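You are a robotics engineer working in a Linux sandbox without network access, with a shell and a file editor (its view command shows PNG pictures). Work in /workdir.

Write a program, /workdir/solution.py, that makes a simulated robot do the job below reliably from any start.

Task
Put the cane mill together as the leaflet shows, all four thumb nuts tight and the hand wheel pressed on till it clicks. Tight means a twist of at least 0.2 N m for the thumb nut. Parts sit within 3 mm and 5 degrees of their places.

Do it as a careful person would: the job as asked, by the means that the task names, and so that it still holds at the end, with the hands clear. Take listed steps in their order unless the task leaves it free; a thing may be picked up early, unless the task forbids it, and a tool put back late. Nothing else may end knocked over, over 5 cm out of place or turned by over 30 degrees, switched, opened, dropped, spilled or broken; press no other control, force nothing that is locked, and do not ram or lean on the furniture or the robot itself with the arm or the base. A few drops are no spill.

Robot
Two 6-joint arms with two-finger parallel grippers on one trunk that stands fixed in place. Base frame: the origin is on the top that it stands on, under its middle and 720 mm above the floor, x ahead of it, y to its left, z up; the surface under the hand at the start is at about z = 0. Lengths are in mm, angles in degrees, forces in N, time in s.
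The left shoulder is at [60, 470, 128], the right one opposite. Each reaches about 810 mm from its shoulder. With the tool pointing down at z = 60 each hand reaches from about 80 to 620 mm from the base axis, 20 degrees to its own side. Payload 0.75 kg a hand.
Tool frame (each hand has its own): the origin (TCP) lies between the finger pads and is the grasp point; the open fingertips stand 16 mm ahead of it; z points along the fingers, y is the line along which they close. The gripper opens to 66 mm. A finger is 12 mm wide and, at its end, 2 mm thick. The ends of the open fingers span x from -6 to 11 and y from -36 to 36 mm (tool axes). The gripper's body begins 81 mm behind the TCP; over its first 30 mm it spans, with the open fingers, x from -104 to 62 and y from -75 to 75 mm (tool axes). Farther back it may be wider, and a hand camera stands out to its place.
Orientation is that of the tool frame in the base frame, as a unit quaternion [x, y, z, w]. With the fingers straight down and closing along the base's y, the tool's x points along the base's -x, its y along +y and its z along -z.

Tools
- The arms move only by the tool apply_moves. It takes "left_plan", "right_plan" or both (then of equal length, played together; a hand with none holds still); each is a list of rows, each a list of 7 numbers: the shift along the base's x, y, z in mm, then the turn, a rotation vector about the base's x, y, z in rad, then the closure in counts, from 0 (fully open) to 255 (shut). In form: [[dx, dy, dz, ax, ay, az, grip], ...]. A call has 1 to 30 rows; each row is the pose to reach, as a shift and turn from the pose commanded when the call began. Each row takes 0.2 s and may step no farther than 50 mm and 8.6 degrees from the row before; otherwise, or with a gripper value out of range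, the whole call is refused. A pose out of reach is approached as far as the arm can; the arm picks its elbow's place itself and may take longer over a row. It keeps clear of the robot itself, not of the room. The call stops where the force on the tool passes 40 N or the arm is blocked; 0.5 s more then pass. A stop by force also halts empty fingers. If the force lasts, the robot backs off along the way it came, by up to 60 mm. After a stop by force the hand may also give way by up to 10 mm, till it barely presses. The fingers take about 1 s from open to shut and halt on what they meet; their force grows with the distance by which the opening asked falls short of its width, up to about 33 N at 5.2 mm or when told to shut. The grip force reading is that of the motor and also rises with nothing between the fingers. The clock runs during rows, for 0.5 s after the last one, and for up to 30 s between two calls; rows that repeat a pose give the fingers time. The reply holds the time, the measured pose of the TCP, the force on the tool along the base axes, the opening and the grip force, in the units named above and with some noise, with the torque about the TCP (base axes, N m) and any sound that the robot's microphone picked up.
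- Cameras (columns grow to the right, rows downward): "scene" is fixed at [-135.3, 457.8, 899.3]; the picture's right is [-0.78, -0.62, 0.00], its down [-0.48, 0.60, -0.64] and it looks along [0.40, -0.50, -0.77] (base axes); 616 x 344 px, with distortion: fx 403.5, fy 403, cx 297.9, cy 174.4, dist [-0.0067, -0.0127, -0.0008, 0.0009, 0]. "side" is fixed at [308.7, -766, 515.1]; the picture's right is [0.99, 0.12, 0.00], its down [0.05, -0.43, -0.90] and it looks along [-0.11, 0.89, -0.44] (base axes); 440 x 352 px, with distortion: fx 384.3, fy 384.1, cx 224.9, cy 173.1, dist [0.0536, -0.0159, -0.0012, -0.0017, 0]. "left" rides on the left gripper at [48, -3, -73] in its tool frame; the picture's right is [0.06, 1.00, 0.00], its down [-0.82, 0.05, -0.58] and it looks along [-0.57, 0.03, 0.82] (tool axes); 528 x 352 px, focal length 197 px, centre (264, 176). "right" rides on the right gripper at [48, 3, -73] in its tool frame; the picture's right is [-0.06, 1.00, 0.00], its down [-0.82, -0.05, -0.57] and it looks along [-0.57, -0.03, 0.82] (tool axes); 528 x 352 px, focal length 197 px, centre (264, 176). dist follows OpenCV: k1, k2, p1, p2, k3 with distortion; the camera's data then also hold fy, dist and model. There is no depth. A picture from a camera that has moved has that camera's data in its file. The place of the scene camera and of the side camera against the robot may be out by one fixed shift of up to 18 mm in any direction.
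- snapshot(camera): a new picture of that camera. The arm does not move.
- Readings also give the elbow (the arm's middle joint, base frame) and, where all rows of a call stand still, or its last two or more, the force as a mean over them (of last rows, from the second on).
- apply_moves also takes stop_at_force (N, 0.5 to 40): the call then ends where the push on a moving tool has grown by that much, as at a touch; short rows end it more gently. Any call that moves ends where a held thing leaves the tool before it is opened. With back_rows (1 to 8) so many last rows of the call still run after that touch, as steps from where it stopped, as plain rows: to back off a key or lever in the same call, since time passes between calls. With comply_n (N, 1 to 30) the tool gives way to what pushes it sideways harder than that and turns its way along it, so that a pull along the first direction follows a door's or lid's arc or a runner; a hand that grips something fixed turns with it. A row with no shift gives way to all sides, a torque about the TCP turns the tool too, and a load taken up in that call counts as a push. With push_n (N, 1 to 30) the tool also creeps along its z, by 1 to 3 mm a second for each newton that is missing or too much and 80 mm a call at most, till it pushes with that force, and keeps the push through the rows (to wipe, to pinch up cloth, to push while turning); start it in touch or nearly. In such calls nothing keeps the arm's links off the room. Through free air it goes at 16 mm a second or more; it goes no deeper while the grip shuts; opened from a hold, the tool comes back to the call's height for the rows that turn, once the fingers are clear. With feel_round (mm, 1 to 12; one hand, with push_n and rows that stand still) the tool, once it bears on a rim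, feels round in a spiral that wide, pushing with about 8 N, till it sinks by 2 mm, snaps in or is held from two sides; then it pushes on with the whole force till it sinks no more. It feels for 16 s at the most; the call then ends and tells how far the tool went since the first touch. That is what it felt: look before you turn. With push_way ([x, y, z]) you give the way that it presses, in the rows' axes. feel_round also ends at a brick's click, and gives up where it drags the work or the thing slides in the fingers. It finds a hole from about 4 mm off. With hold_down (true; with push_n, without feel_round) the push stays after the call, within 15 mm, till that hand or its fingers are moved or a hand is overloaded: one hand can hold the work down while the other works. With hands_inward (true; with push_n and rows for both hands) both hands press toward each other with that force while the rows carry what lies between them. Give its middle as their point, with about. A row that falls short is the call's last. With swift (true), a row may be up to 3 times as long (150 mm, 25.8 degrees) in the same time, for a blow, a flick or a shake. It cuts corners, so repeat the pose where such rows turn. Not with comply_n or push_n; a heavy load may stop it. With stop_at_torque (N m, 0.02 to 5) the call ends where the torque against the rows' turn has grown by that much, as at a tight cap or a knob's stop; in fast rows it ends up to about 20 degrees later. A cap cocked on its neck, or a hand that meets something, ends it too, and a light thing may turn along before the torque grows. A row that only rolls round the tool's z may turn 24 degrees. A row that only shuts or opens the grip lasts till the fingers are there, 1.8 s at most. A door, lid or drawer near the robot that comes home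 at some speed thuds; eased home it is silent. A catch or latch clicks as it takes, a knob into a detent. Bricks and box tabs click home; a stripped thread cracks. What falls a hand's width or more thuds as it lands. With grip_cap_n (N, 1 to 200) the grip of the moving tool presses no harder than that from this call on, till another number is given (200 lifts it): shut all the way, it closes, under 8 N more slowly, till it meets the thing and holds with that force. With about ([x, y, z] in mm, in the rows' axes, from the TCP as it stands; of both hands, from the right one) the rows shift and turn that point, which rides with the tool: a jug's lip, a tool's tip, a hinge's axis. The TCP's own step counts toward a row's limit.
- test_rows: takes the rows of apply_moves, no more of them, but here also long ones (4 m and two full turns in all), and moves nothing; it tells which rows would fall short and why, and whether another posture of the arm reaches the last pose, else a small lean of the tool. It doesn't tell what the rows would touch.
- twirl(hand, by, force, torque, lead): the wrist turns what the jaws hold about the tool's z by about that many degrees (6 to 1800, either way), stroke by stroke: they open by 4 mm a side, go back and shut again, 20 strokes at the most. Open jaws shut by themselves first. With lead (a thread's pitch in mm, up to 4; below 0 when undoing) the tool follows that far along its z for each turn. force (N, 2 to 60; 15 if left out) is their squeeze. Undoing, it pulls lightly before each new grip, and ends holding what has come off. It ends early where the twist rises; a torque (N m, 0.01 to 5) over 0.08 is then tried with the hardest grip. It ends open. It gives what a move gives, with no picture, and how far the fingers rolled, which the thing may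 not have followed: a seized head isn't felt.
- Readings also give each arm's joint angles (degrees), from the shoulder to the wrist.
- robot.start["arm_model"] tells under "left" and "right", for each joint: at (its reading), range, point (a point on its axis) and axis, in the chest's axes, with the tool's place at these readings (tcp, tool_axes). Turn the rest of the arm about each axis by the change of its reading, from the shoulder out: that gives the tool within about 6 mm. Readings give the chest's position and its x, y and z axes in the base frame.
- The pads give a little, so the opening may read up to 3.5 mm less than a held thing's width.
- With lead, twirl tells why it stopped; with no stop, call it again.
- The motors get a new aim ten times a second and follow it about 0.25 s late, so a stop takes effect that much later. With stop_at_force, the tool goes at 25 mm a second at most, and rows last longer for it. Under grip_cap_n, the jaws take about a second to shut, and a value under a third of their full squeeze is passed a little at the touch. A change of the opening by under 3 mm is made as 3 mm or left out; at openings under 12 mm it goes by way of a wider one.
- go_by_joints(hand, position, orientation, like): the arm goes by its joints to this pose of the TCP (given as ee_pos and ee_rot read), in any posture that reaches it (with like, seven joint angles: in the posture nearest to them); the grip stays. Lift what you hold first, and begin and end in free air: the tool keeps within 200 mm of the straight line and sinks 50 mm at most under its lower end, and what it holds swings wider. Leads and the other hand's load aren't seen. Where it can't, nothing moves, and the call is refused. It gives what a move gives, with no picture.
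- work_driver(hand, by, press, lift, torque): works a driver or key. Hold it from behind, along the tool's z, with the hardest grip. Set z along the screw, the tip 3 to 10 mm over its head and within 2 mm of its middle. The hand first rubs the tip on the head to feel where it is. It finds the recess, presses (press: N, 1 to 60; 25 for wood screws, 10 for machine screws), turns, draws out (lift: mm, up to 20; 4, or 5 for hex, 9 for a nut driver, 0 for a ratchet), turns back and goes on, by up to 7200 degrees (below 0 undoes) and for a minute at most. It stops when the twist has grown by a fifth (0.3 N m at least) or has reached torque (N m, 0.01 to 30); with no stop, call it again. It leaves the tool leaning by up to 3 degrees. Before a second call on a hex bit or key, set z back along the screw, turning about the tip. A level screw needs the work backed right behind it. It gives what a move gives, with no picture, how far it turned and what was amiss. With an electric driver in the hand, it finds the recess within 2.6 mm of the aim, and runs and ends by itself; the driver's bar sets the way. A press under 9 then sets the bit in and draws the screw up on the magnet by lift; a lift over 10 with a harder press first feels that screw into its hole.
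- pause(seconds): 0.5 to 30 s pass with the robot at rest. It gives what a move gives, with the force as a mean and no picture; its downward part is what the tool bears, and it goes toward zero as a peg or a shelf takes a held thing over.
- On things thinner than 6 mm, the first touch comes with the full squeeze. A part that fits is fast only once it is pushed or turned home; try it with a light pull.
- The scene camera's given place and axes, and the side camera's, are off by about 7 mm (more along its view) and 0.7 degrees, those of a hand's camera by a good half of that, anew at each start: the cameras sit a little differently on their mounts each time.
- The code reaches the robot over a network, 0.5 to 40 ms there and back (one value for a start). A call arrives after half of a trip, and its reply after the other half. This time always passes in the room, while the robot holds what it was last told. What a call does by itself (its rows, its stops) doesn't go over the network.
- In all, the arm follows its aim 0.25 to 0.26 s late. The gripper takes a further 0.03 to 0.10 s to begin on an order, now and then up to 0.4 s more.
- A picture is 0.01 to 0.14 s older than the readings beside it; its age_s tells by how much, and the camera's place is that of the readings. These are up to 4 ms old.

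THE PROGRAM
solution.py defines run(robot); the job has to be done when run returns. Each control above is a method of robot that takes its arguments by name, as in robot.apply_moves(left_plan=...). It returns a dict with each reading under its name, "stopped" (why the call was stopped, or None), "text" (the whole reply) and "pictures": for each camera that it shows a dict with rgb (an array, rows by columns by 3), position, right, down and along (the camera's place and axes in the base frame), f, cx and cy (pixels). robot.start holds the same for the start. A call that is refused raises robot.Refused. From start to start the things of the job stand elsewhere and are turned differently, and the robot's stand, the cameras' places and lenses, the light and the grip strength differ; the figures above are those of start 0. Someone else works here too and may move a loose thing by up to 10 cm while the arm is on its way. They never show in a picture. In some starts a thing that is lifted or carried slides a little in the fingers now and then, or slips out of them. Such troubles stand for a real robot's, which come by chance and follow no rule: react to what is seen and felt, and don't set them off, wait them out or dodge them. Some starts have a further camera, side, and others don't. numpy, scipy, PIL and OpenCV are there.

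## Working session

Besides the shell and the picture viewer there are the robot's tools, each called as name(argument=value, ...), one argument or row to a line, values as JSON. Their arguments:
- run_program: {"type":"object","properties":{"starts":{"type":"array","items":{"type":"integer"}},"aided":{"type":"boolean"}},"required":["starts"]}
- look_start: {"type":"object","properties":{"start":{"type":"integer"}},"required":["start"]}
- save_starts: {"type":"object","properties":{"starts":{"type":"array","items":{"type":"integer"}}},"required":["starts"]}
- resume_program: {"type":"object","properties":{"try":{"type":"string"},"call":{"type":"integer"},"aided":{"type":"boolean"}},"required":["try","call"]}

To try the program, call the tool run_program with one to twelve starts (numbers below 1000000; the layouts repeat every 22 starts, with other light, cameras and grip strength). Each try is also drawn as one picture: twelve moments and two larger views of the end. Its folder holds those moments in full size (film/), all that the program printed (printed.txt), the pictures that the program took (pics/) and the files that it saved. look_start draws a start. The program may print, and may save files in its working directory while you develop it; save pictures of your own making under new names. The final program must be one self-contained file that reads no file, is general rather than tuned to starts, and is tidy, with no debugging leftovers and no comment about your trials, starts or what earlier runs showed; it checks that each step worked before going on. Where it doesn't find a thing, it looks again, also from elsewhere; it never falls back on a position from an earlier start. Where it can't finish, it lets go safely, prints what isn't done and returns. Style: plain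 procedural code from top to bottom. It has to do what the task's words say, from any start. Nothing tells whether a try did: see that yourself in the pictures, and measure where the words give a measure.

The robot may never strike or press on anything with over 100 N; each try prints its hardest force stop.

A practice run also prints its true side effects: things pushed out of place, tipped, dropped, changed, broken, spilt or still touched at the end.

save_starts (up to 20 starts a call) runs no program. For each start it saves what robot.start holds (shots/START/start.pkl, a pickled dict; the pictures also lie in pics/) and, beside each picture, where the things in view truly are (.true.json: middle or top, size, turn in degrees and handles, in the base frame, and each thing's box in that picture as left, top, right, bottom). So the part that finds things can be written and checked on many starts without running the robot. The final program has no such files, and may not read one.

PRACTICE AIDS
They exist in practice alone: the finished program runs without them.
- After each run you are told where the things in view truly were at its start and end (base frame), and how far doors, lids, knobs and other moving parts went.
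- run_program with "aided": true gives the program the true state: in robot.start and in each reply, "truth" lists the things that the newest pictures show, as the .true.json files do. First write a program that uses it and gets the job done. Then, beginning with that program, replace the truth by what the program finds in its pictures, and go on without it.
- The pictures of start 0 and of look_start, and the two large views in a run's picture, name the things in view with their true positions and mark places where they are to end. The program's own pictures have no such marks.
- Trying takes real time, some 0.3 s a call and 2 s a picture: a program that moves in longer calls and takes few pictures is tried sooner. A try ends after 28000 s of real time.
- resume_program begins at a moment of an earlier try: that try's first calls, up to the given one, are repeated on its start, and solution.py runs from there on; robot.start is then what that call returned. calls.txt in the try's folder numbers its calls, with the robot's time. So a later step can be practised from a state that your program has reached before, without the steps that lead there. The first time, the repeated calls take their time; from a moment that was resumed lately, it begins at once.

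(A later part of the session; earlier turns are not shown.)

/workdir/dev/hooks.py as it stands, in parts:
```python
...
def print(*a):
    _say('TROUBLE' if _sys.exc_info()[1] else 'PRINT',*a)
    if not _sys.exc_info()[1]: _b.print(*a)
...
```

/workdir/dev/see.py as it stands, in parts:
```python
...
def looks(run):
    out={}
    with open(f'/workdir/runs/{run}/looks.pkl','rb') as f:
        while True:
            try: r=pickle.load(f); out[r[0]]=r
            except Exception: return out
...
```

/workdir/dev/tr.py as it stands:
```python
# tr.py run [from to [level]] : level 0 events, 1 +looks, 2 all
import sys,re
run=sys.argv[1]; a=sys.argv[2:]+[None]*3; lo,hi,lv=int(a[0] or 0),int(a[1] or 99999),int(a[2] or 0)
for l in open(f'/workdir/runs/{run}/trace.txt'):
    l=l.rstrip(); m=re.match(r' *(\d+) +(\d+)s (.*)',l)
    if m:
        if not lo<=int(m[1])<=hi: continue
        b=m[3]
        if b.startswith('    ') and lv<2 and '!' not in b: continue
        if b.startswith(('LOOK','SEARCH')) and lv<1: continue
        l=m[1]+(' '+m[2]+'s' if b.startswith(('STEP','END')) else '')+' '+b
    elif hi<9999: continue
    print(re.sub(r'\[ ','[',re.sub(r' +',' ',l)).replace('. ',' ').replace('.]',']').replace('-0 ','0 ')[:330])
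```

```bash
cd /workdir; python3 dev/tr.py 034_start7 985 1129 2 | cut -c1-220 | grep -v "^[0-9]* LOOK" | head -150
```

```text
985 r 3 [-2.6 1 -30.8] F [1 0 3] w 48.5 [156.6 -286.5 62.6]
987 r 2 [0.7 -0.8 -14.8] F [1 0 3] w 48.5 [154.5 -285.9 47.6]
988 r 1 [4.3 3 5.6] F [-1 0 -4] w 48.5 [155.9 -287.8 47.8]
989 r 1 [0.8 1.2 0.8] F [0 0 -3] w 48.5 [157.3 -286.6 48.8]
990 r 1 [-3.9 -3 -12.6] F [0 0 3] w 48.5 [158.2 -285.4 42.2]
991 r 1 [1.8 1.5 2 ] F [0 -1 2] w 27.0 [157.9 -285.4 41.9]
992 r 5 [-0.2 2.3 53.3] F [1 -1 -5] w 27.0 wh[-111 -258.2 45.8] ax[0.3 0.6 57.3]
993 PICK_UP 9.9s None wheel right cost 2.8 grip 0.0 z[-0.1 57.3 0 ] goal [269.5 -91.6 129.1] slip [-0.4 0.1 1.1 -0.2 -0.1 0.4]
994 r 30 [-120.3 62.2 69.8] F [0 2 1] w 27.0 wh[-262.9 -173.3 138.2] ax[45.2 -31.3 16 ]
995 r 21 [251.5 56 -29 ] F [-5 -2 0] w 27.0 wh[4 -95.7 113.7] ax[-1.5 -57.2 2.4]
997 r 1 [-5.4 10.2 0.8] F [-3 -3 2] w 27.0 wh[1.1 -87.6 113.9] ax[-0.6 -57.3 0.6]
998 r 1 [1.5 -1.8 7 ] F [-3 -1 -2] w 27.0 wh[0.4 -86.6 118.5] ax[0 -57.3 -0.5]
1000 r 1 [-2.6 5.9 -6.2] F [-4 -4 1] w 27.0 push_n=5 wh[-0.5 -81.2 116 ] ax[0.3 -57.3 -0.1]
1001 r 1 [0.2 3 9.1] F [-1 -2 -6] w 27.0 push_n=5 wh[0.2 -76.6 118.4] ax[0.3 -57.3 -0.1]
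1002 r 1 [-0.2 3.1 -9.7] F [-4 -4 2] w 27.0 push_n=5 wh[-0.2 -71.3 116.7] ax[-0.3 -57.3 -0.1]
1003 r 1 [-0.1 2.6 0.2] F [-4 -4 2] w 27.0 push_n=5 wh[0 -67.3 116.5] ax[-0.1 -57.3 0.1]
1005 l 1 [1 -0.8 2.6] F [2 1 -2] w 39.2 wh[-0.1 -67.2 116.4] ax[0.3 -57.3 1 ]
1006 l 30 [4.1 -277.7 -66.6] F [2 1 2] w 39.2 wh[-0.2 -66.5 116.4] ax[0.5 -57.3 1 ]
1007 l 7 [43.6 -7.8 -42.9] F [3 0 2] w 39.2 wh[-0.2 -66.4 116.4] ax[0.5 -57.3 1 ]
1009 l 1 [-2.3 -0.1 -0.6] F [2 0 2] w 0.0 wh[0.2 -66.3 116.4] ax[0.6 -57.3 1.1]
1010 l 3 [10.6 -36.6 -3.1] F [-3 4 2] w 0.0 wh[0.2 -66.2 116.4] ax[0.6 -57.3 1.1]
1011 l 1 [4.8 1.3 13.3] F [0 1 -4] w 0.0 wh[0.2 -66.2 116.5] ax[0.6 -57.3 1 ]
1012 l 1 [0.5 2.4 1.8] F [1 -2 -6] w 0.0 wh[0.2 -66.1 116.5] ax[0.6 -57.3 1 ]
1013 l 2 [-1.3 -16.7 -9.5] F [-3 5 2] w 0.0 wh[0.2 -66.1 116.5] ax[0.6 -57.3 1 ]
1014 l 1 [-2.4 -0.3 10.3] F [3 -1 -5] w 0.0 wh[0.3 -65.9 116.3] ax[0.6 -57.3 1 ]
1015 l 8 [0 0 0] F [-1 6 -3] w 0.0 push_n=6 hands_i=True wh[0.1 -61.5 116.2] ax[0.3 -57.3 1 ]
1015 r 8 [0 0 0] F [-4 -7 1] w 27.0 push_n=6 hands_i=True wh[0.1 -61.5 116.2] ax[0.3 -57.3 1 ]
1016 l 8 [0 0 0] F [-7 20 1] w 0.0 push_n=16 hands_i=True wh[0.4 -60.3 115.8] ax[0.4 -57.3 1.1]
1016 r 8 [0 0 0] F [-7 -16 4] w 27.0 push_n=16 hands_i=True wh[0.4 -60.3 115.8] ax[0.4 -57.3 1.1]
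1017 l 8 [0 0 0] F [0 0 -2] w 0.0 push_n=24 hands_i=True wh[-0.1 -58.2 116.1] ax[0.3 -57.3 1 ] ! row 5 (left hand): the force on the tool passed its limit at 40 N heard: snap
1017 r 8 [0 0 0] F [-2 -1 2] w 27.0 push_n=24 hands_i=True wh[-0.1 -58.2 116.1] ax[0.3 -57.3 1 ] ! row 5 (left hand): the force on the tool passed its limit at 40 N heard: snap
1017 TROUBLE hand wheel: stopped in row 5 (left hand): the force on the tool passed its limit at 40 N (the readings are from after the stop)
1018 go_by l 1 [0 0 0] F [1 0 3] w 0.0 wh[-0.1 -58.2 116.1] ax[0.3 -57.3 1 ]
1019 l 1 [0 0 0] F [0 -1 2] w 11.8 wh[-0.1 -58.2 116.1] ax[0.3 -57.3 1 ]
1020 l 1 [-0.3 10 2.9] F [4 -4 -4] w 11.8 wh[-0.1 -58.2 116.1] ax[0.5 -57.3 1.1]
1021 l 1 [0.4 11.3 3.8] F [3 -4 -4] w 11.8 wh[-0.1 -58.2 116.1] ax[0.5 -57.3 1.1]
1022 l 3 [-0.1 26.8 1 ] F [4 -5 -4] w 11.8 wh[-0.1 -58.2 116.1] ax[0.5 -57.3 1.1]
1023 l 1 [3.2 -3.4 -4.9] F [-3 2 3] w 11.8 wh[-0.1 -58.2 116.1] ax[0.5 -57.3 1.1]
1024 go_by r 1 [0 0 0] F [0 0 6] w 27.0 wh[-0.1 -58.2 116.1] ax[0.5 -57.3 1.1]
1025 r 1 [-0.8 -9.6 2.6] F [8 21 -1] w 27.0 wh[-0.8 -59.4 116.3] ax[0.6 -57.3 0.9]
1026 r 2 [0.4 -16.8 -0.3] F [2 2 -4] w 26.6 wh[-1.8 -82.5 111.8] ax[0.3 -57.3 1.7] ! heard: pop
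1027 r 2 [0.1 -18.1 0.6] F [4 4 -6] w 26.6 wh[-1.6 -101.4 108.9] ax[0.1 -57.3 2 ]
1028 r 2 [1.4 5.3 -0.4] F [-2 -2 2] w 26.6 wh[-0.9 -101.2 112 ] ax[-0.2 -57.3 0.8]
1030 r 2 [-0.2 13.6 10.5] F [-1 -1 -7] w 26.6 wh[-0.4 -87.2 116.8] ax[-0.1 -57.3 -0.3]
1032 r 1 [-0.4 3.9 0.6] F [-1 -2 -6] w 26.6 push_n=5 wh[-2 -82.2 117.7] ax[0.3 -57.3 -0.1]
1033 r 1 [2 3.1 -8.6] F [-5 -4 3] w 26.6 push_n=5 wh[0.2 -77.4 115.2] ax[0.1 -57.3 0.2]
1034 r 1 [-0.3 2.9 8.7] F [0 -1 -7] w 25.5 push_n=5 wh[0 -72.9 115.4] ax[0 -57.3 0.2]
1035 r 1 [0 3 -0.4] F [-2 -4 -4] w 25.5 push_n=5 wh[-0.3 -68.8 115.6] ax[-0.1 -57.3 0.5]
1037 l 1 [-2.4 0.9 1.8] F [1 -2 -4] w 40.0 wh[0.1 -68.8 117.9] ax[-1.6 -57 -5.9]
1038 l 2 [-2.6 10 9 ] F [2 -4 -4] w 40.0 wh[0.2 -68.6 118.1] ax[-1.6 -57 -5.8]
1040 l 1 [-0.7 -1.5 -0.2] F [1 -1 -3] w 0.0 wh[0.2 -68.2 118.4] ax[-2 -57 -5.8]
1041 l 4 [1.8 -39.9 -7.1] F [-4 4 3] w 0.0 wh[0.2 -68 118.5] ax[-2 -57 -5.8]
1042 l 1 [0.3 -1.1 11.5] F [0 2 -4] w 0.0 wh[0.2 -68 118.6] ax[-2 -57 -5.8]
1043 l 2 [0.1 -13.5 -11.3] F [-3 4 2] w 0.0 wh[0.2 -67.9 118.7] ax[-2 -57 -5.9]
1044 l 1 [3.6 1.8 13.4] F [-1 0 -5] w 0.0 wh[0.3 -67.8 118.7] ax[-2.1 -57 -5.9]
1045 l 8 [0 0 0] F [-4 11 -2] w 0.0 push_n=6 hands_i=True wh[0.7 -65.7 117.6] ax[-2.3 -57 -5.6]
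1045 r 8 [0 0 0] F [-4 -9 -3] w 25.5 push_n=6 hands_i=True wh[0.7 -65.7 117.6] ax[-2.3 -57 -5.6]
1046 l 8 [0 0 0] F [-9 21 1] w 0.0 push_n=16 hands_i=True wh[0.9 -62.2 119 ] ax[-2.4 -57 -5.8]
1046 r 8 [0 0 0] F [-6 -16 0] w 25.5 push_n=16 hands_i=True wh[0.9 -62.2 119 ] ax[-2.4 -57 -5.8]
1047 l 8 [0 0 0] F [0 2 -1] w 0.0 push_n=24 hands_i=True wh[0.7 -61.3 118.9] ax[-2.4 -57 -5.8] ! row 4 (left hand): the force on the tool passed its limit at 42 N heard: snap
1047 r 8 [0 0 0] F [0 0 0] w 25.5 push_n=24 hands_i=True wh[0.7 -61.3 118.9] ax[-2.4 -57 -5.8] ! row 4 (left hand): the force on the tool passed its limit at 42 N heard: snap
1047 TROUBLE hand wheel: stopped in row 4 (left hand): the force on the tool passed its limit at 42 N (the readings are from after the stop)
1048 go_by l 1 [0 0 0] F [0 -1 2] w 0.0 wh[0.7 -61.3 118.9] ax[-2.4 -57 -5.8]
1049 l 1 [0 0 0] F [1 0 3] w 11.8 wh[0.7 -61.3 118.9] ax[-2.4 -57 -5.8]
1050 l 1 [-0.3 10 3.4] F [2 -4 -5] w 11.8 wh[0.7 -61.3 118.9] ax[-2.4 -57 -5.8]
1051 l 2 [-0.2 11.2 5.4] F [3 -4 -4] w 11.8 wh[0.7 -61.3 118.9] ax[-2.4 -57 -5.8]
1052 l 3 [-0.3 26.8 0.7] F [4 -5 -4] w 11.8 wh[0.7 -61.3 119 ] ax[-2.4 -57 -5.8]
1053 l 1 [5.2 -2.9 -4.9] F [-2 2 3] w 11.8 wh[0.7 -61.3 119 ] ax[-2.4 -57 -5.8]
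1054 go_by r 1 [0 0 0] F [1 0 5] w 25.5 wh[0.6 -61.3 118.9] ax[-2.4 -57 -5.8]
1055 r 1 [-0.8 -9.6 2.5] F [5 8 0] w 25.5 wh[-0.3 -61.9 118.7] ax[-2.2 -57 -5.8] ! heard: pop
1056 r 2 [0.7 -17.3 0 ] F [3 3 -5] w 25.5 wh[0.2 -85.9 113.2] ax[-2.6 -57 -4.9]
1057 r 1 [-0.2 -14.2 2 ] F [5 3 -6] w 25.5 wh[1.4 -100.2 113 ] ax[-3 -57 -4.9]
1058 r 3 [0.3 6.2 7.7] F [0 -1 -6] w 25.5 wh[-1.1 -100.3 115.5] ax[-0.4 -57.3 0 ]
1060 r 2 [1.3 11.6 -4.8] F [-3 -3 3] w 25.5 wh[-1.1 -88 114.9] ax[0.3 -57.3 0.3]
1062 r 1 [0.9 2.9 7.1] F [0 -2 -6] w 25.5 push_n=5 wh[-0.1 -83.5 116.8] ax[-0.2 -57.3 0 ]
1063 r 1 [0.3 3.1 -7.7] F [-4 -6 0] w 25.5 push_n=5 wh[0.3 -78.9 116.5] ax[-0.1 -57.3 -0.1]
1064 r 1 [-0.3 3.1 1 ] F [-4 -5 0] w 25.5 push_n=5 wh[0.7 -75.2 116.4] ax[0 -57.3 0.2]
1065 r 1 [-0.7 3 0.4] F [-4 -4 1] w 25.5 push_n=5 wh[0.2 -72.2 116.5] ax[0.1 -57.3 0.1]
1066 r 1 [-0.2 3 0.3] F [-3 -4 1] w 25.5 push_n=5 wh[0.1 -66.2 116.6] ax[0 -57.3 0 ]
1068 l 1 [-2.5 0.9 0.9] F [2 -2 0] w 40.0 wh[0.5 -65.7 116.6] ax[0.1 -57.3 0.1]
1069 l 2 [-5.3 10.5 2.5] F [3 -5 -5] w 40.0 wh[0.6 -65.4 116.6] ax[-0.1 -57.3 0.2]
1071 l 1 [-1.3 -0.6 -2.2] F [1 -3 -4] w 0.0 wh[0.6 -65.2 116.7] ax[0.1 -57.3 0.1]
1072 l 4 [2.9 -39.9 -4.5] F [-2 5 3] w 0.0 wh[0.7 -65.1 116.7] ax[-0.1 -57.3 0.1]
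1073 l 1 [0.5 -0.5 11.1] F [-1 1 -5] w 0.0 wh[0.7 -65 116.8] ax[0 -57.3 0 ]
1074 l 2 [0 -13.1 -11.3] F [-3 4 2] w 0.0 wh[0.8 -65 117.1] ax[0 -57.3 0 ]
1075 l 1 [-0.1 -1.3 14.7] F [-2 3 -6] w 0.0 wh[0.8 -65 117.1] ax[0 -57.3 0 ]
1076 l 8 [0 0 0] F [-1 6 -4] w 0.0 push_n=6 hands_i=True wh[0.9 -61.7 116.5] ax[-0.2 -57.3 0 ]
1076 r 8 [0 0 0] F [-4 -6 1] w 25.5 push_n=6 hands_i=True wh[0.9 -61.7 116.5] ax[-0.2 -57.3 0 ]
1077 l 8 [0 0 0] F [-6 18 -1] w 0.0 push_n=16 hands_i=True wh[1.1 -61.6 116.4] ax[-0.1 -57.3 0 ]
1077 r 8 [0 0 0] F [-6 -18 3] w 25.5 push_n=16 hands_i=True wh[1.1 -61.6 116.4] ax[-0.1 -57.3 0 ]
1078 l 8 [0 0 0] F [0 0 -1] w 0.0 push_n=24 hands_i=True wh[0.7 -60.9 117 ] ax[-0.2 -57.3 0 ] ! row 5 (left hand): the force on the tool passed its limit at 40 N heard: snap
1078 r 8 [0 0 0] F [-1 -1 0] w 25.5 push_n=24 hands_i=True wh[0.7 -60.9 117 ] ax[-0.2 -57.3 0 ] ! row 5 (left hand): the force on the tool passed its limit at 40 N heard: snap
1078 TROUBLE hand wheel: stopped in row 5 (left hand): the force on the tool passed its limit at 40 N (the readings are from after the stop)
1079 go_by l 1 [0 0 0] F [1 0 3] w 0.0 wh[0.6 -60.9 117 ] ax[-0.2 -57.3 0 ]
1080 l 1 [0 0 0] F [0 -2 3] w 11.8 wh[0.6 -60.9 117 ] ax[-0.2 -57.3 0 ]
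1081 l 1 [-0.1 10.1 3.3] F [2 -5 -4] w 11.8 wh[0.6 -60.9 116.9] ax[-0.2 -57.3 0 ]
1082 l 1 [0 11.3 3.3] F [4 -3 -4] w 11.8 wh[0.7 -60.9 116.9] ax[-0.3 -57.3 0.1]
1083 l 3 [-0.2 26.8 1.2] F [3 -3 -4] w 11.8 wh[0.7 -60.9 116.9] ax[-0.3 -57.3 0.1]
1084 l 1 [0.8 -5.6 4.2] F [-1 2 -5] w 11.8 wh[0.6 -60.9 116.9] ax[-0.2 -57.3 0 ]
1085 go_by r 1 [0 0 0] F [0 0 5] w 25.5 wh[0.6 -60.9 116.9] ax[-0.2 -57.3 0 ]
1086 r 1 [-0.8 -9.6 2.5] F [3 5 0] w 25.5 wh[0 -67.5 116.2] ax[-0.1 -57.3 -0.1] ! heard: pop
1087 r 1 [0.2 -11.4 1.1] F [4 2 -4] w 25.5 wh[-0.5 -80.8 114.2] ax[0 -57.3 0.4]
1088 r 2 [1.2 -16.8 1.2] F [4 4 -7] w 25.5 wh[0.2 -97.5 111.6] ax[-0.3 -57.3 0.7]
1089 r 2 [0.9 4.6 7.8] F [0 -2 -6] w 25.5 wh[0.6 -97.5 115.9] ax[-0.4 -57.3 0 ]
1091 r 1 [-0.1 9.4 0.6] F [-2 -3 -4] w 25.5 wh[-1.3 -87.1 119.2] ax[0.1 -57.3 -0.5]
1092 r 1 [3.5 -2 -8 ] F [-5 -1 0] w 25.5 wh[-0.6 -86.7 115.2] ax[0.4 -57.3 0.3]
1094 r 1 [-1.4 5.8 -0.6] F [-4 -3 2] w 25.5 push_n=5 wh[0.2 -82.4 113.8] ax[-0.1 -57.3 0.6]
1095 r 1 [-0.6 3 5.1] F [-2 -4 -1] w 25.5 push_n=5 wh[0.9 -78.1 115.7] ax[-0.3 -57.3 0 ]
1096 r 1 [-0.4 3 4.1] F [-1 -4 -3] w 25.5 push_n=5 wh[0.4 -73.9 117.3] ax[0.3 -57.3 0.1]
1097 r 1 [-0.1 3 -5.3] F [-4 -4 2] w 25.5 push_n=5 wh[0.4 -68.6 116.8] ax[0 -57.3 0 ]
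1099 l 1 [0.2 2.2 -4.1] F [1 0 -1] w 40.0 wh[0.7 -68.1 116.9] ax[0.1 -57.3 0 ]
1100 l 2 [-3.2 10.4 -11.2] F [1 -3 3] w 40.0 wh[0.6 -67.9 116.8] ax[0.1 -57.3 0 ]
1102 l 1 [-1.2 -1 0.5] F [0 -1 0] w 0.0 wh[0.6 -67.7 116.8] ax[0 -57.3 0 ]
1103 l 4 [2.9 -39.4 2.8] F [-3 4 2] w 0.0 wh[0.6 -67.6 116.9] ax[0 -57.3 0 ]
1104 l 1 [-0.2 -1.3 11.4] F [-1 2 -5] w 0.0 wh[0.5 -67.6 116.9] ax[0.2 -57.3 0 ]
1105 l 2 [-1 -13 -10.6] F [-2 4 2] w 0.0 wh[0.5 -67.5 116.9] ax[0.2 -57.3 0 ]
1106 l 1 [-0.2 6 7 ] F [2 -4 -5] w 0.0 wh[0.7 -67.4 117 ] ax[0.2 -57.3 0 ]
1107 l 1 [1.6 1.1 2.9] F [4 -4 -5] w 0.0 wh[0.7 -67.4 117 ] ax[0.2 -57.3 0 ]
1108 l 8 [0 0 0] F [-2 7 -1] w 0.0 push_n=6 hands_i=True wh[0.9 -60.3 116.6] ax[-0.1 -57.3 0 ]
1108 r 8 [0 0 0] F [-4 -10 0] w 25.5 push_n=6 hands_i=True wh[0.9 -60.3 116.6] ax[-0.1 -57.3 0 ]
1109 l 8 [0 0 0] F [-7 18 2] w 0.0 push_n=16 hands_i=True wh[1.2 -60.1 116.4] ax[-0.1 -57.3 0 ]
1109 r 8 [0 0 0] F [-4 -17 3] w 25.5 push_n=16 hands_i=True wh[1.2 -60.1 116.4] ax[-0.1 -57.3 0 ]
1110 l 8 [0 0 0] F [-10 29 4] w 0.0 push_n=24 hands_i=True wh[0.9 -58.9 116.6] ax[-0.3 -57.3 -0.1] ! heard: snap
1110 r 8 [0 0 0] F [-8 -26 5] w 25.5 push_n=24 hands_i=True wh[0.9 -58.9 116.6] ax[-0.3 -57.3 -0.1] ! heard: snap
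1111 go_by l 1 [0 0 0] F [-2 6 4] w 0.0 wh[0.7 -57.9 116.5] ax[-0.3 -57.3 -0.1]
1112 go_by r 1 [0 0 0] F [0 1 5] w 25.5 wh[0.7 -57.9 116.4] ax[-0.3 -57.3 -0.1]
1113 l 1 [-0.1 10 3.7] F [3 -5 -4] w 0.0 wh[0.8 -57.9 116.4] ax[-0.3 -57.3 -0.2]
1114 l 1 [1.2 11.7 3.4] F [3 -4 -5] w 0.0 wh[0.8 -57.9 116.4] ax[-0.4 -57.3 -0.1]
1115 l 3 [-0.5 27.2 1.4] F [4 -4 -4] w 0.0 wh[0.8 -57.9 116.4] ax[-0.4 -57.3 -0.1]
1116 l 1 [1.2 -5.6 -4.5] F [-3 4 3] w 0.0 wh[0.8 -57.9 116.4] ax[-0.4 -57.3 -0.2]
1118 r 1 [0.7 -2.9 3.9] F [2 6 -2] w 25.5 wh[0.5 -58.6 116.5] ax[-0.4 -57.3 -0.1]
1119 r 1 [-0.6 -1.1 1.5] F [2 4 -1] w 25.5 wh[0.5 -60.1 116.6] ax[-0.1 -57.3 0.1]
1120 r 1 [-0.6 0.6 -4 ] F [0 2 3] w 37.4 wh[-2 -60.6 114.4] ax[0.7 -57.3 0.5]
1121 r 1 [0 -9.5 2 ] F [3 4 -4] w 37.4 [268.8 -130.6 126.1]
1122 r 1 [0.6 -10.9 2.4] F [2 4 -5] w 37.4 [269.9 -140.5 128.7]
1123 r 3 [-0.7 -26.7 0.9] F [5 3 -6] w 37.4 [269.5 -167.7 130.3]
1124 r 1 [0.1 -4.9 -0.1] F [4 3 -4] w 37.4 [270 -173 130.2]
1125 LET_GO 2.7s wheel True [0.4 -60.2 116.6] ax[0.1 -57.3 0.7] frame [268.9 -32.4 12.1]
1125 DONE [0.4 -60.2 116.6] ax[0.1 -57.3 0.7]
1126 l 30 [-95.9 208.9 76 ] F [-1 -2 -3] w 0.0 [169.5 299.7 205.9]
1127 l 7 [32.7 82.2 29.8] F [0 -1 -3] w 0.0 [204.4 379.6 233.8]
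1128 r 30 [-77.9 -179.5 85.4] F [0 -1 -3] w 37.4 [198.5 -361.4 216.7]
1129 r 3 [8.1 -19.5 13 ] F [1 -2 -4] w 37.4 [207.3 -379.8 230.7]
1129 1286s END
```

```bash
cd /workdir; for s in 6 9; do python3 dev/tr.py 034_start$s 900 1300 2 | grep -E "push_n|TROUBLE|PICK_UP|LET_GO|STEP" | grep -v " l 8 .*push_n=6" | cut -c1-170 | sed 's/hands_i=True//' | head -75; done
```

```text
904 1104s STEP fit_wheel hand wheel
917 PICK_UP 9.5s None wheel right cost 2.8 grip 0.0 z[-1.1 57.3 -0.1] goal [258.1 -47.7 129.1] slip [-0.2 -0.1 0.4 0.1 -0.2 0.2]
925 r 1 [-2.7 6.3 -6.5] F [-4 -4 1] w 27.0 push_n=5 wh[-0.5 -80.9 118.9] ax[0.1 -57.3 -0.6]
926 r 1 [0.3 3.2 -1.8] F [-3 -4 0] w 27.0 push_n=5 wh[0.4 -76.4 116.1] ax[0.1 -57.3 0.3]
927 r 1 [-0.3 2.9 0.5] F [-4 -4 0] w 27.0 push_n=5 wh[0 -71.9 116.4] ax[0 -57.3 0.3]
928 r 1 [-0.2 2.8 1.4] F [-3 -5 0] w 27.0 push_n=5 wh[0 -68.2 116.6] ax[-0.1 -57.3 0.1]
940 r 8 [0 0 0] F [-3 -5 1] w 27.0 push_n=6  wh[0.5 -62.6 116.1] ax[-0.1 -57.3 0 ]
941 l 8 [0 0 0] F [-7 22 0] w 0.0 push_n=16  wh[0.7 -61.8 116.1] ax[-0.5 -57.3 -0.2]
941 r 8 [0 0 0] F [-6 -16 2] w 27.0 push_n=16  wh[0.7 -61.8 116.1] ax[-0.5 -57.3 -0.2]
942 l 8 [0 0 0] F [0 0 0] w 0.0 push_n=24  wh[0.6 -60.2 115.8] ax[-0.4 -57.3 -0.1] ! row 4 (left hand): the force on the tool passed its limit at 40 N
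942 r 8 [0 0 0] F [0 -1 -2] w 27.0 push_n=24  wh[0.6 -60.2 115.8] ax[-0.4 -57.3 -0.1] ! row 4 (left hand): the force on the tool passed its limit at 40 N
942 TROUBLE hand wheel: stopped in row 4 (left hand): the force on the tool passed its limit at 40 N (the readings are from after the stop)
958 r 1 [-0.7 3.7 8.5] F [0 -1 -7] w 26.9 push_n=5 wh[-0.4 -81.3 116.4] ax[0 -57.3 -0.1]
959 r 1 [0.3 3.1 0.2] F [0 -3 -6] w 26.9 push_n=5 wh[0.2 -76.8 116.7] ax[-0.1 -57.3 0.3]
960 r 1 [-0.1 3.2 -9.2] F [-4 -3 3] w 26.9 push_n=5 wh[0.2 -71.3 115.8] ax[-0.2 -57.3 -0.3]
961 r 1 [-0.5 2.5 10.9] F [1 -2 -7] w 26.9 push_n=5 wh[-0.1 -66.6 116.7] ax[0.2 -57.3 0.2]
970 r 8 [0 0 0] F [-1 -4 -4] w 26.9 push_n=6  wh[-0.4 -63.1 117.9] ax[-0.6 -57.3 0.4]
971 l 8 [0 0 0] F [0 -1 1] w 0.0 push_n=16  wh[0.1 -63.3 116.2] ax[-0.7 -57.3 0.8] ! row 6 (left hand): the force on the tool passed its limit at 40 N
971 r 8 [0 0 0] F [1 0 -2] w 26.9 push_n=16  wh[0.1 -63.3 116.2] ax[-0.7 -57.3 0.8] ! row 6 (left hand): the force on the tool passed its limit at 40 N
971 TROUBLE hand wheel: stopped in row 6 (left hand): the force on the tool passed its limit at 40 N (the readings are from after the stop)
986 r 1 [0.6 3.5 2.4] F [0 -2 -6] w 26.8 push_n=5 wh[-0.5 -81.4 118.6] ax[0.4 -57.3 -0.3]
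987 r 1 [0.8 3.2 -11.8] F [-3 -4 3] w 26.8 push_n=5 wh[0.4 -76.3 115.5] ax[0 -57.3 0.2]
988 r 1 [-0.4 3 1.4] F [-2 -4 1] w 26.8 push_n=5 wh[0.4 -72.3 115.6] ax[0 -57.3 0.4]
989 r 1 [-0.3 2.9 1.2] F [-3 -4 1] w 26.8 push_n=5 wh[0.3 -67.6 115.7] ax[-0.1 -57.3 0.2]
998 r 8 [0 0 0] F [-1 -2 2] w 26.8 push_n=6  wh[0 -63 115.8] ax[-0.6 -57.3 0 ]
999 l 8 [0 0 0] F [0 -1 0] w 0.0 push_n=16  wh[-0.1 -61.9 116.1] ax[-0.6 -57.3 -0.1] ! row 5 (left hand): the force on the tool passed its limit at 40 N heard
999 r 8 [0 0 0] F [1 -1 -2] w 26.6 push_n=16  wh[-0.1 -61.9 116.1] ax[-0.6 -57.3 -0.1] ! row 5 (left hand): the force on the tool passed its limit at 40 N hea
999 TROUBLE hand wheel: stopped in row 5 (left hand): the force on the tool passed its limit at 40 N (the readings are from after the stop)
1014 r 1 [0.8 3.1 -4.7] F [-2 -4 2] w 25.4 push_n=5 wh[-0.9 -83 113.6] ax[0.2 -57.3 0.1]
1015 r 1 [0.4 2.7 13.4] F [-1 -2 -6] w 25.4 push_n=5 wh[0.1 -78.6 116.9] ax[0.1 -57.3 0.3]
1016 r 1 [0 3.2 -9.3] F [-3 -4 1] w 25.4 push_n=5 wh[0 -73.3 116.3] ax[-0.1 -57.3 0 ]
1017 r 1 [0.1 3.1 0.4] F [-2 -4 0] w 25.4 push_n=5 wh[-0.2 -68.4 116.4] ax[-0.1 -57.3 -0.1]
1026 r 8 [0 0 0] F [-1 -2 0] w 25.4 push_n=6  wh[-0.4 -63.7 116.2] ax[-0.6 -57.3 0.1]
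1027 l 8 [0 0 0] F [1 0 0] w 0.0 push_n=16  wh[0.3 -63 115.4] ax[-0.7 -57.3 0.1] ! row 5 (left hand): the force on the tool passed its limit at 40 N
1027 r 8 [0 0 0] F [1 -2 -2] w 25.4 push_n=16  wh[0.3 -63 115.4] ax[-0.7 -57.3 0.1] ! row 5 (left hand): the force on the tool passed its limit at 40 N
1027 TROUBLE hand wheel: stopped in row 5 (left hand): the force on the tool passed its limit at 40 N (the readings are from after the stop)
1043 r 1 [-2.3 5.4 -10.1] F [-3 -4 1] w 25.4 push_n=5 wh[0.6 -83.9 115.5] ax[0.3 -57.3 -0.1]
1044 r 1 [-1.1 2.7 11.6] F [0 -1 -8] w 25.4 push_n=5 wh[-0.2 -78.7 116.7] ax[-0.2 -57.3 0.2]
1045 r 1 [0.3 3.3 -9.1] F [-3 -3 1] w 25.4 push_n=5 wh[0.2 -73.3 116.4] ax[0 -57.3 -0.1]
1046 r 1 [0.1 3 -0.1] F [-3 -4 1] w 25.4 push_n=5 wh[-0.4 -69.5 116.6] ax[-0.1 -57.3 0.1]
1054 r 8 [0 0 0] F [-3 -4 0] w 25.4 push_n=6  wh[-0.8 -64.9 116.1] ax[0 -57.3 0 ]
1055 l 8 [0 0 0] F [-11 23 5] w 0.0 push_n=16  wh[-1.1 -63.9 116.4] ax[0.1 -57.3 -0.1] ! heard: snap
1055 r 8 [0 0 0] F [-7 -17 3] w 25.4 push_n=16  wh[-1.1 -63.9 116.4] ax[0.1 -57.3 -0.1] ! heard: snap
1069 LET_GO 2.7s wheel True [-0.3 -57.8 116 ] ax[0.4 -57.3 -0.3] frame [256.5 11.8 11.9]
917 1047s STEP tighten thumb nut 1
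945 1063s STEP tighten thumb nut 2
971 1079s STEP tighten thumb nut 3
998 1095s STEP tighten thumb nut 4
1025 1114s STEP fit_wheel hand wheel
1036 PICK_UP 9.6s None wheel right cost 2.7 grip 0.0 z[-3.7 57.2 -0.1] goal [267.6 -73.7 129.3] slip [2.1 0 -2.3 0 -0.2 3.3]
1037 TROUBLE hand wheel: a pose is out of reach
1045 r 1 [-5 4 0.4] F [4 2 -6] w 25.4 push_n=5 wh[-1.2 -82.2 116.9] ax[0.4 -57.3 0.2]
1046 r 1 [5 5.8 -4.1] F [-6 -6 3] w 25.4 push_n=5 wh[1 -77.1 117 ] ax[-0.1 -57.3 0 ]
1047 r 1 [-1.2 2.9 -0.1] F [-5 -8 3] w 25.4 push_n=5 wh[1.1 -73.8 117 ] ax[-0.2 -57.3 0 ]
1048 r 1 [-1.2 2.9 0 ] F [-5 -13 4] w 25.4 push_n=5 wh[1.2 -73.8 117 ] ax[-0.2 -57.3 0 ]
1049 r 1 [-1.1 0.9 3 ] F [-4 -11 0] w 25.4 push_n=5 wh[1.3 -73.7 116.9] ax[-0.1 -57.3 -0.1]
1050 r 1 [-1.2 0.9 2.2] F [-1 -10 -3] w 25.4 push_n=5 wh[1.2 -73.6 117 ] ax[-0.2 -57.3 0 ]
1051 r 1 [-0.7 0.9 3.2] F [0 -5 -6] w 25.4 push_n=5 wh[0.2 -71.5 118 ] ax[0 -57.3 0.1]
1052 r 1 [-0.5 2.7 -9.7] F [-3 -5 2] w 25.4 push_n=5 wh[0.4 -64.9 117.1] ax[0.3 -57.3 -0.3]
1063 r 8 [0 0 0] F [-2 -8 3] w 25.4 push_n=6  wh[0.2 -63.4 117.1] ax[-0.1 -57.3 -0.1]
1064 l 8 [0 0 0] F [-9 23 -1] w 0.0 push_n=16  wh[0.5 -63.3 117.1] ax[-0.1 -57.3 -0.1]
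1064 r 8 [0 0 0] F [-6 -18 5] w 25.4 push_n=16  wh[0.5 -63.3 117.1] ax[-0.1 -57.3 -0.1]
1065 l 8 [0 0 0] F [1 0 -1] w 0.1 push_n=24  wh[0.4 -63.5 117.3] ax[0 -57.3 -0.1] ! row 6 (left hand): the force on the tool passed its limit at 40 N
1065 r 8 [0 0 0] F [-2 -2 3] w 25.4 push_n=24  wh[0.4 -63.5 117.3] ax[0 -57.3 -0.1] ! row 6 (left hand): the force on the tool passed its limit at 40 N
1065 TROUBLE hand wheel: stopped in row 6 (left hand): the force on the tool passed its limit at 40 N (the readings are from after the stop)
1080 r 1 [1.1 3.5 -0.9] F [-5 -3 0] w 25.4 push_n=5 wh[0.5 -82.8 115.3] ax[0 -57.3 0.3]
1081 r 1 [-0.6 3 1.5] F [-5 -7 2] w 25.4 push_n=5 wh[1.1 -79 116.4] ax[-0.1 -57.3 0 ]
1082 r 1 [-1.2 2.9 1.5] F [-4 -4 0] w 25.4 push_n=5 wh[-0.5 -74.4 117.4] ax[0 -57.3 -0.1]
1083 r 1 [0.3 3 -0.6] F [-4 -4 1] w 25.4 push_n=5 wh[-0.4 -70 117.3] ax[0.1 -57.3 -0.1]
1084 r 1 [0.2 1.3 -0.3] F [-5 -5 0] w 25.4 push_n=5 wh[0.1 -66.1 117.1] ax[0.1 -57.3 0.1]
1092 r 8 [0 0 0] F [-5 -8 1] w 25.4 push_n=6  wh[0.7 -63.8 116.9] ax[0.2 -57.3 0 ]
1093 l 8 [0 0 0] F [-9 24 4] w 0.0 push_n=16  wh[1.1 -63.9 116.9] ax[0 -57.3 0 ]
1093 r 8 [0 0 0] F [-7 -16 4] w 25.4 push_n=16  wh[1.1 -63.9 116.9] ax[0 -57.3 0 ]
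1094 l 8 [0 0 0] F [0 0 0] w 0.1 push_n=24  wh[1.1 -64 117.1] ax[0.2 -57.3 0 ] ! row 4 (left hand): the force on the tool passed its limit at 40 N
1094 r 8 [0 0 0] F [-1 -2 2] w 25.4 push_n=24  wh[1.1 -64 117.1] ax[0.2 -57.3 0 ] ! row 4 (left hand): the force on the tool passed its limit at 40 N
1094 TROUBLE hand wheel: stopped in row 4 (left hand): the force on the tool passed its limit at 40 N (the readings are from after the stop)
1109 r 1 [0.6 3.6 0.3] F [-4 -4 2] w 25.4 push_n=5 wh[-0.3 -82.5 116.2] ax[0 -57.3 -0.3]
1110 r 1 [0.1 3.1 9.2] F [0 -2 -6] w 25.4 push_n=5 wh[0.7 -77.1 117.6] ax[-0.1 -57.3 0.1]
1111 r 1 [-1 2.9 -9.1] F [-4 -4 2] w 25.4 push_n=5 wh[1 -73.3 117 ] ax[-0.3 -57.3 -0.1]
1112 r 1 [-1.1 2.9 0 ] F [-4 -5 2] w 25.4 push_n=5 wh[0.6 -68.7 117.2] ax[0.1 -57.3 0.1]
1121 r 8 [0 0 0] F [-3 -5 2] w 25.4 push_n=6  wh[0.3 -64.2 116.8] ax[-0.2 -57.3 -0.2]
1122 l 8 [0 0 0] F [-7 23 6] w 0.0 push_n=16  wh[0.8 -64.2 116.8] ax[-0.2 -57.3 -0.2]
1122 r 8 [0 0 0] F [-5 -14 4] w 25.4 push_n=16  wh[0.8 -64.2 116.8] ax[-0.2 -57.3 -0.2]
1123 l 8 [0 0 0] F [-1 0 -1] w 0.0 push_n=24  wh[0.7 -64.3 116.8] ax[-0.2 -57.3 -0.2] ! row 4 (left hand): the force on the tool passed its limit at 40 N
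1123 r 8 [0 0 0] F [-2 -2 0] w 25.4 push_n=24  wh[0.7 -64.3 116.8] ax[-0.2 -57.3 -0.2] ! row 4 (left hand): the force on the tool passed its limit at 40 N
1123 TROUBLE hand wheel: stopped in row 4 (left hand): the force on the tool passed its limit at 40 N (the readings are from after the stop)
1138 r 1 [0.6 3.1 0.9] F [-4 -4 1] w 25.4 push_n=5 wh[0.5 -83.9 116.6] ax[-0.1 -57.3 -0.1]
1139 r 1 [-0.1 3 -0.5] F [-5 -7 1] w 25.4 push_n=5 wh[1.2 -79.6 117 ] ax[-0.1 -57.3 0 ]
1140 r 1 [-1.3 2.9 0 ] F [-4 -6 2] w 25.4 push_n=5 wh[0.9 -76.4 116.9] ax[-0.2 -57.3 -0.1]
1141 r 1 [-1.1 2.9 0.1] F [-6 -12 4] w 25.4 push_n=5 wh[0.9 -74.9 117.1] ax[-0.3 -57.3 -0.1]
1142 r 1 [-1 2.9 -0.1] F [-8 -15 2] w 25.4 push_n=5 wh[0.9 -74.8 117.2] ax[-0.2 -57.3 -0.1]
1143 r 1 [-0.7 0.9 -0.3] F [-3 -11 2] w 25.4 push_n=5 wh[1 -74.7 117.2] ax[-0.2 -57.3 -0.1]
1144 r 1 [-1 0.9 0.1] F [-4 -12 2] w 25.4 push_n=5 wh[0.9 -74.5 117.2] ax[0 -57.3 0.1]
1145 r 1 [-0.3 1.2 1.8] F [-3 -11 1] w 25.4 push_n=5 wh[0.9 -74.4 117.2] ax[0 -57.3 0.1]
1146 r 1 [-6.4 -2.1 -2.7] F [6 -2 0] w 25.4 push_n=5 wh[0.8 -74.4 117.4] ax[-0.6 -57.3 -0.1]
1147 r 1 [3.6 3.5 -3.4] F [-8 -21 8] w 25.4 push_n=5 wh[1 -74.4 117.1] ax[0.2 -57.3 -0.2]
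1148 r 1 [-8.6 0.4 5.5] F [9 1 -4] w 25.4 push_n=5 wh[0 -71.9 117.5] ax[-0.5 -57.3 0.3]
1149 r 1 [3.5 5.7 -4.2] F [-1 -5 4] w 25.4 push_n=5 wh[0 -66.5 117.5] ax[0.4 -57.3 -0.4]
1159 r 8 [0 0 0] F [-2 -10 5] w 25.4 push_n=6  wh[-0.3 -63.2 116.9] ax[0.3 -57.3 -0.9]
1160 l 8 [0 0 0] F [-4 21 7] w 0.0 push_n=16  wh[0.2 -62.8 116.8] ax[0.3 -57.3 -0.9]
1160 r 8 [0 0 0] F [-2 -17 6] w 25.4 push_n=16  wh[0.2 -62.8 116.8] ax[0.3 -57.3 -0.9]
1161 l 8 [0 0 0] F [1 0 -2] w 0.0 push_n=24  wh[0.4 -62.6 117.5] ax[0.3 -57.3 -1 ] ! row 5 (left hand): the force on the tool passed its limit at 40 N heard: 
1161 r 8 [0 0 0] F [-1 0 1] w 25.5 push_n=24  wh[0.4 -62.6 117.5] ax[0.3 -57.3 -1 ] ! row 5 (left hand): the force on the tool passed its limit at 40 N heard:
1161 TROUBLE hand wheel: stopped in row 5 (left hand): the force on the tool passed its limit at 40 N (the readings are from after the stop)
1177 r 1 [-3.4 5.3 0.6] F [-5 -3 0] w 25.5 push_n=5 wh[1.3 -82.4 116.7] ax[-0.2 -57.3 -0.2]
1178 r 1 [-0.7 3 3 ] F [-2 -2 -5] w 25.5 push_n=5 wh[0.5 -76.9 116.9] ax[-0.2 -57.3 0.1]
1179 r 1 [-0.7 2.9 -3.2] F [-4 -4 0] w 25.5 push_n=5 wh[-0.4 -72.1 117 ] ax[0.3 -57.3 0.2]
1180 r 1 [0 3.1 -0.1] F [-5 -4 2] w 25.5 push_n=5 wh[0.2 -66.6 116.6] ax[0 -57.3 0 ]
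1189 r 8 [0 0 0] F [-4 -6 2] w 25.5 push_n=6  wh[0.6 -64 116.9] ax[-0.1 -57.3 -0.2]
1190 l 8 [0 0 0] F [-10 27 6] w 0.0 push_n=16  wh[1 -64.1 116.9] ax[-0.1 -57.3 -0.2]
1190 r 8 [0 0 0] F [-6 -14 3] w 25.5 push_n=16  wh[1 -64.1 116.9] ax[-0.1 -57.3 -0.2]
1191 l 8 [0 0 0] F [0 0 -2] w 0.0 push_n=24  wh[0.9 -64.2 117 ] ax[0.1 -57.3 -0.3] ! row 4 (left hand): the force on the tool passed its limit at 42 N
1191 r 8 [0 0 0] F [-2 -2 0] w 25.5 push_n=24  wh[0.9 -64.2 117 ] ax[0.1 -57.3 -0.3] ! row 4 (left hand): the force on the tool passed its limit at 42 N
1191 TROUBLE hand wheel: stopped in row 4 (left hand): the force on the tool passed its limit at 42 N (the readings are from after the stop)
1207 r 1 [-0.6 3.3 -6.1] F [-4 -4 2] w 25.5 push_n=5 wh[0.3 -82.1 117.9] ax[-0.3 -57.3 0 ]
1208 r 1 [-0.4 2.9 -1 ] F [-4 -4 1] w 25.5 push_n=5 wh[0 -76.9 117 ] ax[0 -57.3 -0.1]
1209 r 1 [-0.2 3 0 ] F [-5 -4 2] w 25.5 push_n=5 wh[0.4 -71.7 116.5] ax[0.2 -57.3 -0.3]
1210 r 1 [-0.6 3 9.3] F [1 -2 -6] w 25.5 push_n=5 wh[-0.1 -67.3 117.2] ax[-0.2 -57.3 0.3]
1218 r 8 [0 0 0] F [-1 -5 -4] w 25.5 push_n=6  wh[0.3 -63.4 117.7] ax[-0.4 -57.3 0.6]
```

```bash
cd /workdir; for s in "1 1024" "4 981" "5 945" "6 1053"; do set -- $s; python3 dev/tr.py 034_start$1 $2 1300 2 | grep -vE "^[0-9]+ (go_by )?l " | cut -c1-150 | sed 's/hands_i=True//' | head -19; echo; done; ls runs/034_start1; cat runs/034_start1/printed.txt | head
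```

```text
1025 r 8 [0 0 0] F [-3 -5 -3] w 25.4 push_n=6  wh[0.1 -64 117.9] ax[0.4 -57.3 0.6]
1026 r 8 [0 0 0] F [-6 -14 -3] w 25.4 push_n=16  wh[0.3 -62.9 117.4] ax[0.3 -57.3 0.8] ! heard: snap
1028 go_by r 1 [0 0 0] F [0 0 3] w 25.5 wh[0.5 -62.7 116.7] ax[0.3 -57.3 0.8]
1033 LOOK r fr+64 wh+70* wh[0.1 -62.7 116.5] ax[0.4 -57.3 0.6]
1034 r 1 [-0.5 5.7 -1.6] F [-4 -8 8] w 25.5 wh[-0.5 -60.9 115.9] ax[0.3 -57.3 0 ]
1035 r 1 [0.2 1.1 9.1] F [1 -3 -3] w 25.4 wh[-0.5 -59.1 116.4] ax[-0.1 -57.3 0 ]
1036 r 1 [-1.5 -1.4 -5.5] F [0 -1 1] w 37.4 wh[0.1 -59.1 115.1] ax[-0.2 -57.3 0.3]
1037 r 1 [-0.2 -10.3 1.3] F [3 4 -4] w 37.4 [251.3 -103.8 124.1]
1038 r 2 [1.7 -12.4 2 ] F [2 4 -5] w 37.4 [252.5 -116.2 126.7]
1039 r 3 [0.1 -27.3 -0.5] F [2 3 -5] w 37.4 [253.2 -143.7 127.3]
1040 r 1 [0.9 -5 -0.8] F [3 3 -4] w 37.4 [253.9 -148.7 127.6]
1041 LOOK r fr+68 wh+76
1041 LET_GO 2.5s wheel True [-0.2 -58.1 116.4] ax[0.2 -57.3 0.2] frame [256.8 -8 12.2]
1041 DONE [-0.2 -58.1 116.4] ax[0.2 -57.3 0.2]
1044 r 30 [-87.1 -148.5 68.3] F [0 1 -4] w 37.4 [170.4 -305.5 192.9]
1045 r 8 [36.1 -75.9 37 ] F [0 0 -3] w 37.4 [206.7 -381.7 231.8]
1045 1167s END

981 r 8 [0 0 0] F [-3 -6 -4] w 27.0 push_n=6  wh[0.3 -64 118.3] ax[-0.2 -57.3 0.4]
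982 r 8 [0 0 0] F [-6 -20 -1] w 27.0 push_n=16  wh[0.7 -63.9 117.8] ax[-0.4 -57.3 0.5]
983 r 8 [0 0 0] F [-11 -26 1] w 27.0 push_n=24  wh[0.2 -63.1 117.3] ax[-0.3 -57.3 0.6] ! heard: snap
985 go_by r 1 [0 0 0] F [-1 -3 4] w 27.0 wh[0.2 -62.1 117.1] ax[-0.4 -57.3 0.5]
990 LOOK r fr+55 wh+66* wh[-0.1 -62.4 116.9] ax[0.4 -57.3 -0.1]
991 r 1 [0.4 5.2 5.3] F [0 -5 0] w 27.0 wh[0.1 -60.1 116.6] ax[0.1 -57.3 0.1]
992 r 1 [-0.2 -1.9 -4 ] F [1 -1 1] w 38.8 wh[0.5 -60.1 114.6] ax[-0.2 -57.3 0.7]
993 r 1 [-1.3 -9.7 2.4] F [4 4 -5] w 38.8 [254.2 -122.3 126.3]
994 r 1 [0.9 -11.4 1.2] F [4 3 -5] w 38.8 [255 -134 128]
995 r 3 [-0.3 -27.1 -0.1] F [4 3 -5] w 38.8 [254.8 -160.8 129.2]
996 r 1 [0.6 -5.3 -6.8] F [1 1 2] w 38.8 [256 -166.6 127.5]
997 LOOK r fr+65 wh+75 nu-55
997 LET_GO 2.8s wheel True [-0.3 -58.4 116.6] ax[0.3 -57.3 -0.1] frame [255.9 -28.8 12.2]
997 DONE [-0.3 -58.4 116.6] ax[0.3 -57.3 -0.1]
999 r 30 [-90.6 -133 65.3] F [0 0 -5] w 38.8 [166.6 -301.8 188 ]
1000 r 9 [38.2 -77.8 41.3] F [-1 -1 -4] w 38.8 [204.4 -380.5 229.8]
1000 1158s END

945 r 8 [0 0 0] F [-3 -9 1] w 27.1 push_n=6  wh[0.1 -63.4 116.7] ax[0.1 -57.3 0.4]
946 r 8 [0 0 0] F [-7 -17 3] w 26.9 push_n=16  wh[0.4 -62.7 116.9] ax[0.2 -57.3 0.3]
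947 r 8 [0 0 0] F [-9 -27 6] w 26.9 push_n=24  wh[0 -61.6 117.2] ax[0.3 -57.3 0.1] ! heard: snap
949 go_by r 1 [0 0 0] F [0 1 6] w 26.9 wh[-0.1 -60.8 117.2] ax[0.3 -57.3 0.1]
954 LOOK r fr+72 bo+72 wh+70* wh[-0.4 -62 117.1] ax[0.1 -57.3 0 ]
955 r 1 [0.2 5.2 -3.4] F [-6 -9 10] w 26.9 wh[-0.1 -60.9 116.9] ax[-0.1 -57.3 -0.2]
956 r 1 [0.1 1.1 6.9] F [-2 -8 3] w 26.9 wh[-0.3 -59.1 117 ] ax[-0.1 -57.3 -0.1]
957 r 1 [-0.9 -1.7 -2.8] F [-1 -2 2] w 39.1 wh[-0.1 -59 112.9] ax[0 -57.3 0.8]
958 r 1 [0.2 -10.4 1.8] F [3 4 -4] w 38.9 [246.8 -60.2 118.8]
959 r 2 [1.9 -11.6 3.9] F [2 4 -4] w 38.9 [249.4 -72.4 122.8]
960 r 3 [-0.4 -26.9 0.2] F [4 4 -4] w 38.9 [249.2 -99.2 124.5]
961 r 1 [0 -5 -0.1] F [3 4 -5] w 38.9 [249.2 -103.5 125 ]
962 LOOK r fr+70 bo+77 wh+74 bl-56
962 LET_GO 3.8s wheel True [-0.7 -58.3 117.6] ax[-0.1 -57.3 0 ] frame [252.7 32.4 11.9]
962 DONE [-0.7 -58.3 117.6] ax[-0.1 -57.3 0 ]
965 r 30 [-52.8 -238.9 86.4] F [-1 1 -3] w 38.9 [189.3 -341 213.2]
966 r 3 [15.2 -37.8 18.3] F [-1 0 -3] w 38.9 [204.9 -378 231.4]
966 1167s END

1054 r 8 [0 0 0] F [-3 -4 0] w 25.4 push_n=6  wh[-0.8 -64.9 116.1] ax[0 -57.3 0 ]
1055 r 8 [0 0 0] F [-7 -17 3] w 25.4 push_n=16  wh[-1.1 -63.9 116.4] ax[0.1 -57.3 -0.1] ! heard: snap
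1057 go_by r 1 [0 0 0] F [-1 0 5] w 25.4 wh[-0.9 -63.6 116.4] ax[-0.1 -57.3 -0.2]
1062 LOOK r wh+73* wh[-1.1 -63.7 116.4] ax[0.1 -57.3 -0.3]
1063 r 1 [1.5 6.9 -2.3] F [-5 -8 8] w 25.4 wh[-1 -59 116.1] ax[0.1 -57.3 -0.2]
1064 r 1 [-1.5 -1.5 0.5] F [0 1 1] w 37.4 wh[-0.4 -58.5 110.1] ax[0 -57.3 0.8]
1065 r 1 [-0.5 -9.9 2.1] F [3 5 -5] w 37.4 [257.2 -81.1 121.6]
1066 r 1 [0.4 -11.7 1.3] F [4 3 -4] w 37.4 [258.1 -92.8 122.4]
1067 r 3 [-1.5 -27.2 -0.1] F [4 4 -4] w 37.4 [258 -119.5 123.7]
1068 r 1 [2.5 -3.5 4.3] F [3 3 -4] w 37.4 [260.5 -124 126.4]
1069 LOOK r fr+72 wh+78
1069 LET_GO 2.7s wheel True [-0.3 -57.8 116 ] ax[0.4 -57.3 -0.3] frame [256.5 11.8 11.9]
1069 DONE [-0.3 -57.8 116 ] ax[0.4 -57.3 -0.3]
1072 r 29 [-93.7 -233.8 90.6] F [0 0 -2] w 37.4 [206.5 -379.5 230.1]
1072 1270s END

calls.txt
cp1045.pkl
cp105.pkl
cp170.pkl
cp202.pkl
cp241.pkl
cp278.pkl
cp309.pkl
cp33.pkl
cp339.pkl
cp369.pkl
cp458.pkl
cp495.pkl
cp579.pkl
cp608.pkl
cp69.pkl
cp691.pkl
cp720.pkl
cp813.pkl
cp841.pkl
cp885.pkl
cp910.pkl
cp933.pkl
film
film.png
looks.pkl
pics
printed.txt
solution.py
trace.txt
```

```bash
cd /workdir; python3 dev/tr.py 034_start10 0 200 1 | cut -c1-150 | grep -v LOOK | tail -22; cd dev; python3 dev/see.py 2>/dev/null; python3 - <<'E'
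import sys; sys.argv=['x']
from see import *
L=looks('034_start10'); print([(n,L[n][1][0]) for n in L])
E
```

```text
9 SEARCH 14.2s frame 0.70 [264 31.9 8.1] [0 0 1]
33 SEARCH 28.7s wheel 0.77 [172.3 -230 12.1] [0 0 1]
33 SEARCH 15.3s cover 0.79 [314.8 -224.5 13.9] [0 0 1]
33 SEARCH 10.7s saddle 0.81 [173.4 -126.4 13.4] [0 0 1]
33 SEARCH 11.6s saddle 0.81 [308.3 -120.4 12.9] [0 0 1]
33 SEARCH 3.3s nut 0.84 [133.2 -65.7 11.3] [0 0 1]
33 SEARCH 3.3s nut 0.83 [125.8 111.9 10.8] [0 0 1]
33 SEARCH 3.2s nut 0.83 [127.9 53.6 11 ] [0 0 1]
33 SEARCH 3.4s nut 0.77 [130.9 -6.8 12.5] [0 0 1]
33 SEARCH 15.7s pan 0.83 [296 190.5 10.6] [0 0 1]
33 SEARCH 27.2s short roller 0.66 [108.1 243.7 34 ] [0 1 0]
33 SEARCH 26.0s short roller 0.59 [181.3 260.1 34 ] [0 1 0]
33 SEARCH 14.6s block 0.75 [294 321 12.7] [0 0 1]
33 SEARCH 7.9s block none
61 SEARCH 6.5s block none
89 SEARCH 8.7s block none
118 SEARCH 3.3s block none
118 ERROR RuntimeError('the block is nowhere to be seen') ['run:1731', 'run:1639', 'survey:1237', 'locate:1217', 'need:351']
118 340s END
[(9, 'l'), (11, 'l'), (13, 'l'), (15, 'l'), (17, 'l'), (19, 'l'), (23, 'r'), (25, 'r'), (27, 'r'), (29, 'r'), (31, 'r'), (33, 'r'), (37, 'l'), (39, 'l'), (41, 'l'), (43, 'l'), (45, 'l'), (47, 'l'), (51, 'r'), (53, 'r'), (55, 'r'), (57, 'r'), (59, 'r'), (61, 'r'), (65, 'l'), (67, 'l'), (69, 'l'), (71, 'l'), (73, 'l'), (75, 'l'), (79, 'r'), (81, 'r'), (83, 'r'), (85, 'r'), (87, 'r'), (89, 'r'), (93, 'l'), (95, 'l'), (97, 'l'), (99, 'l'), (101, 'l'), (104, 'l'), (108, 'r'), (110, 'r'), (112, 'r'), (114, 'r'), (116, 'r'), (118, 'r')]
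```

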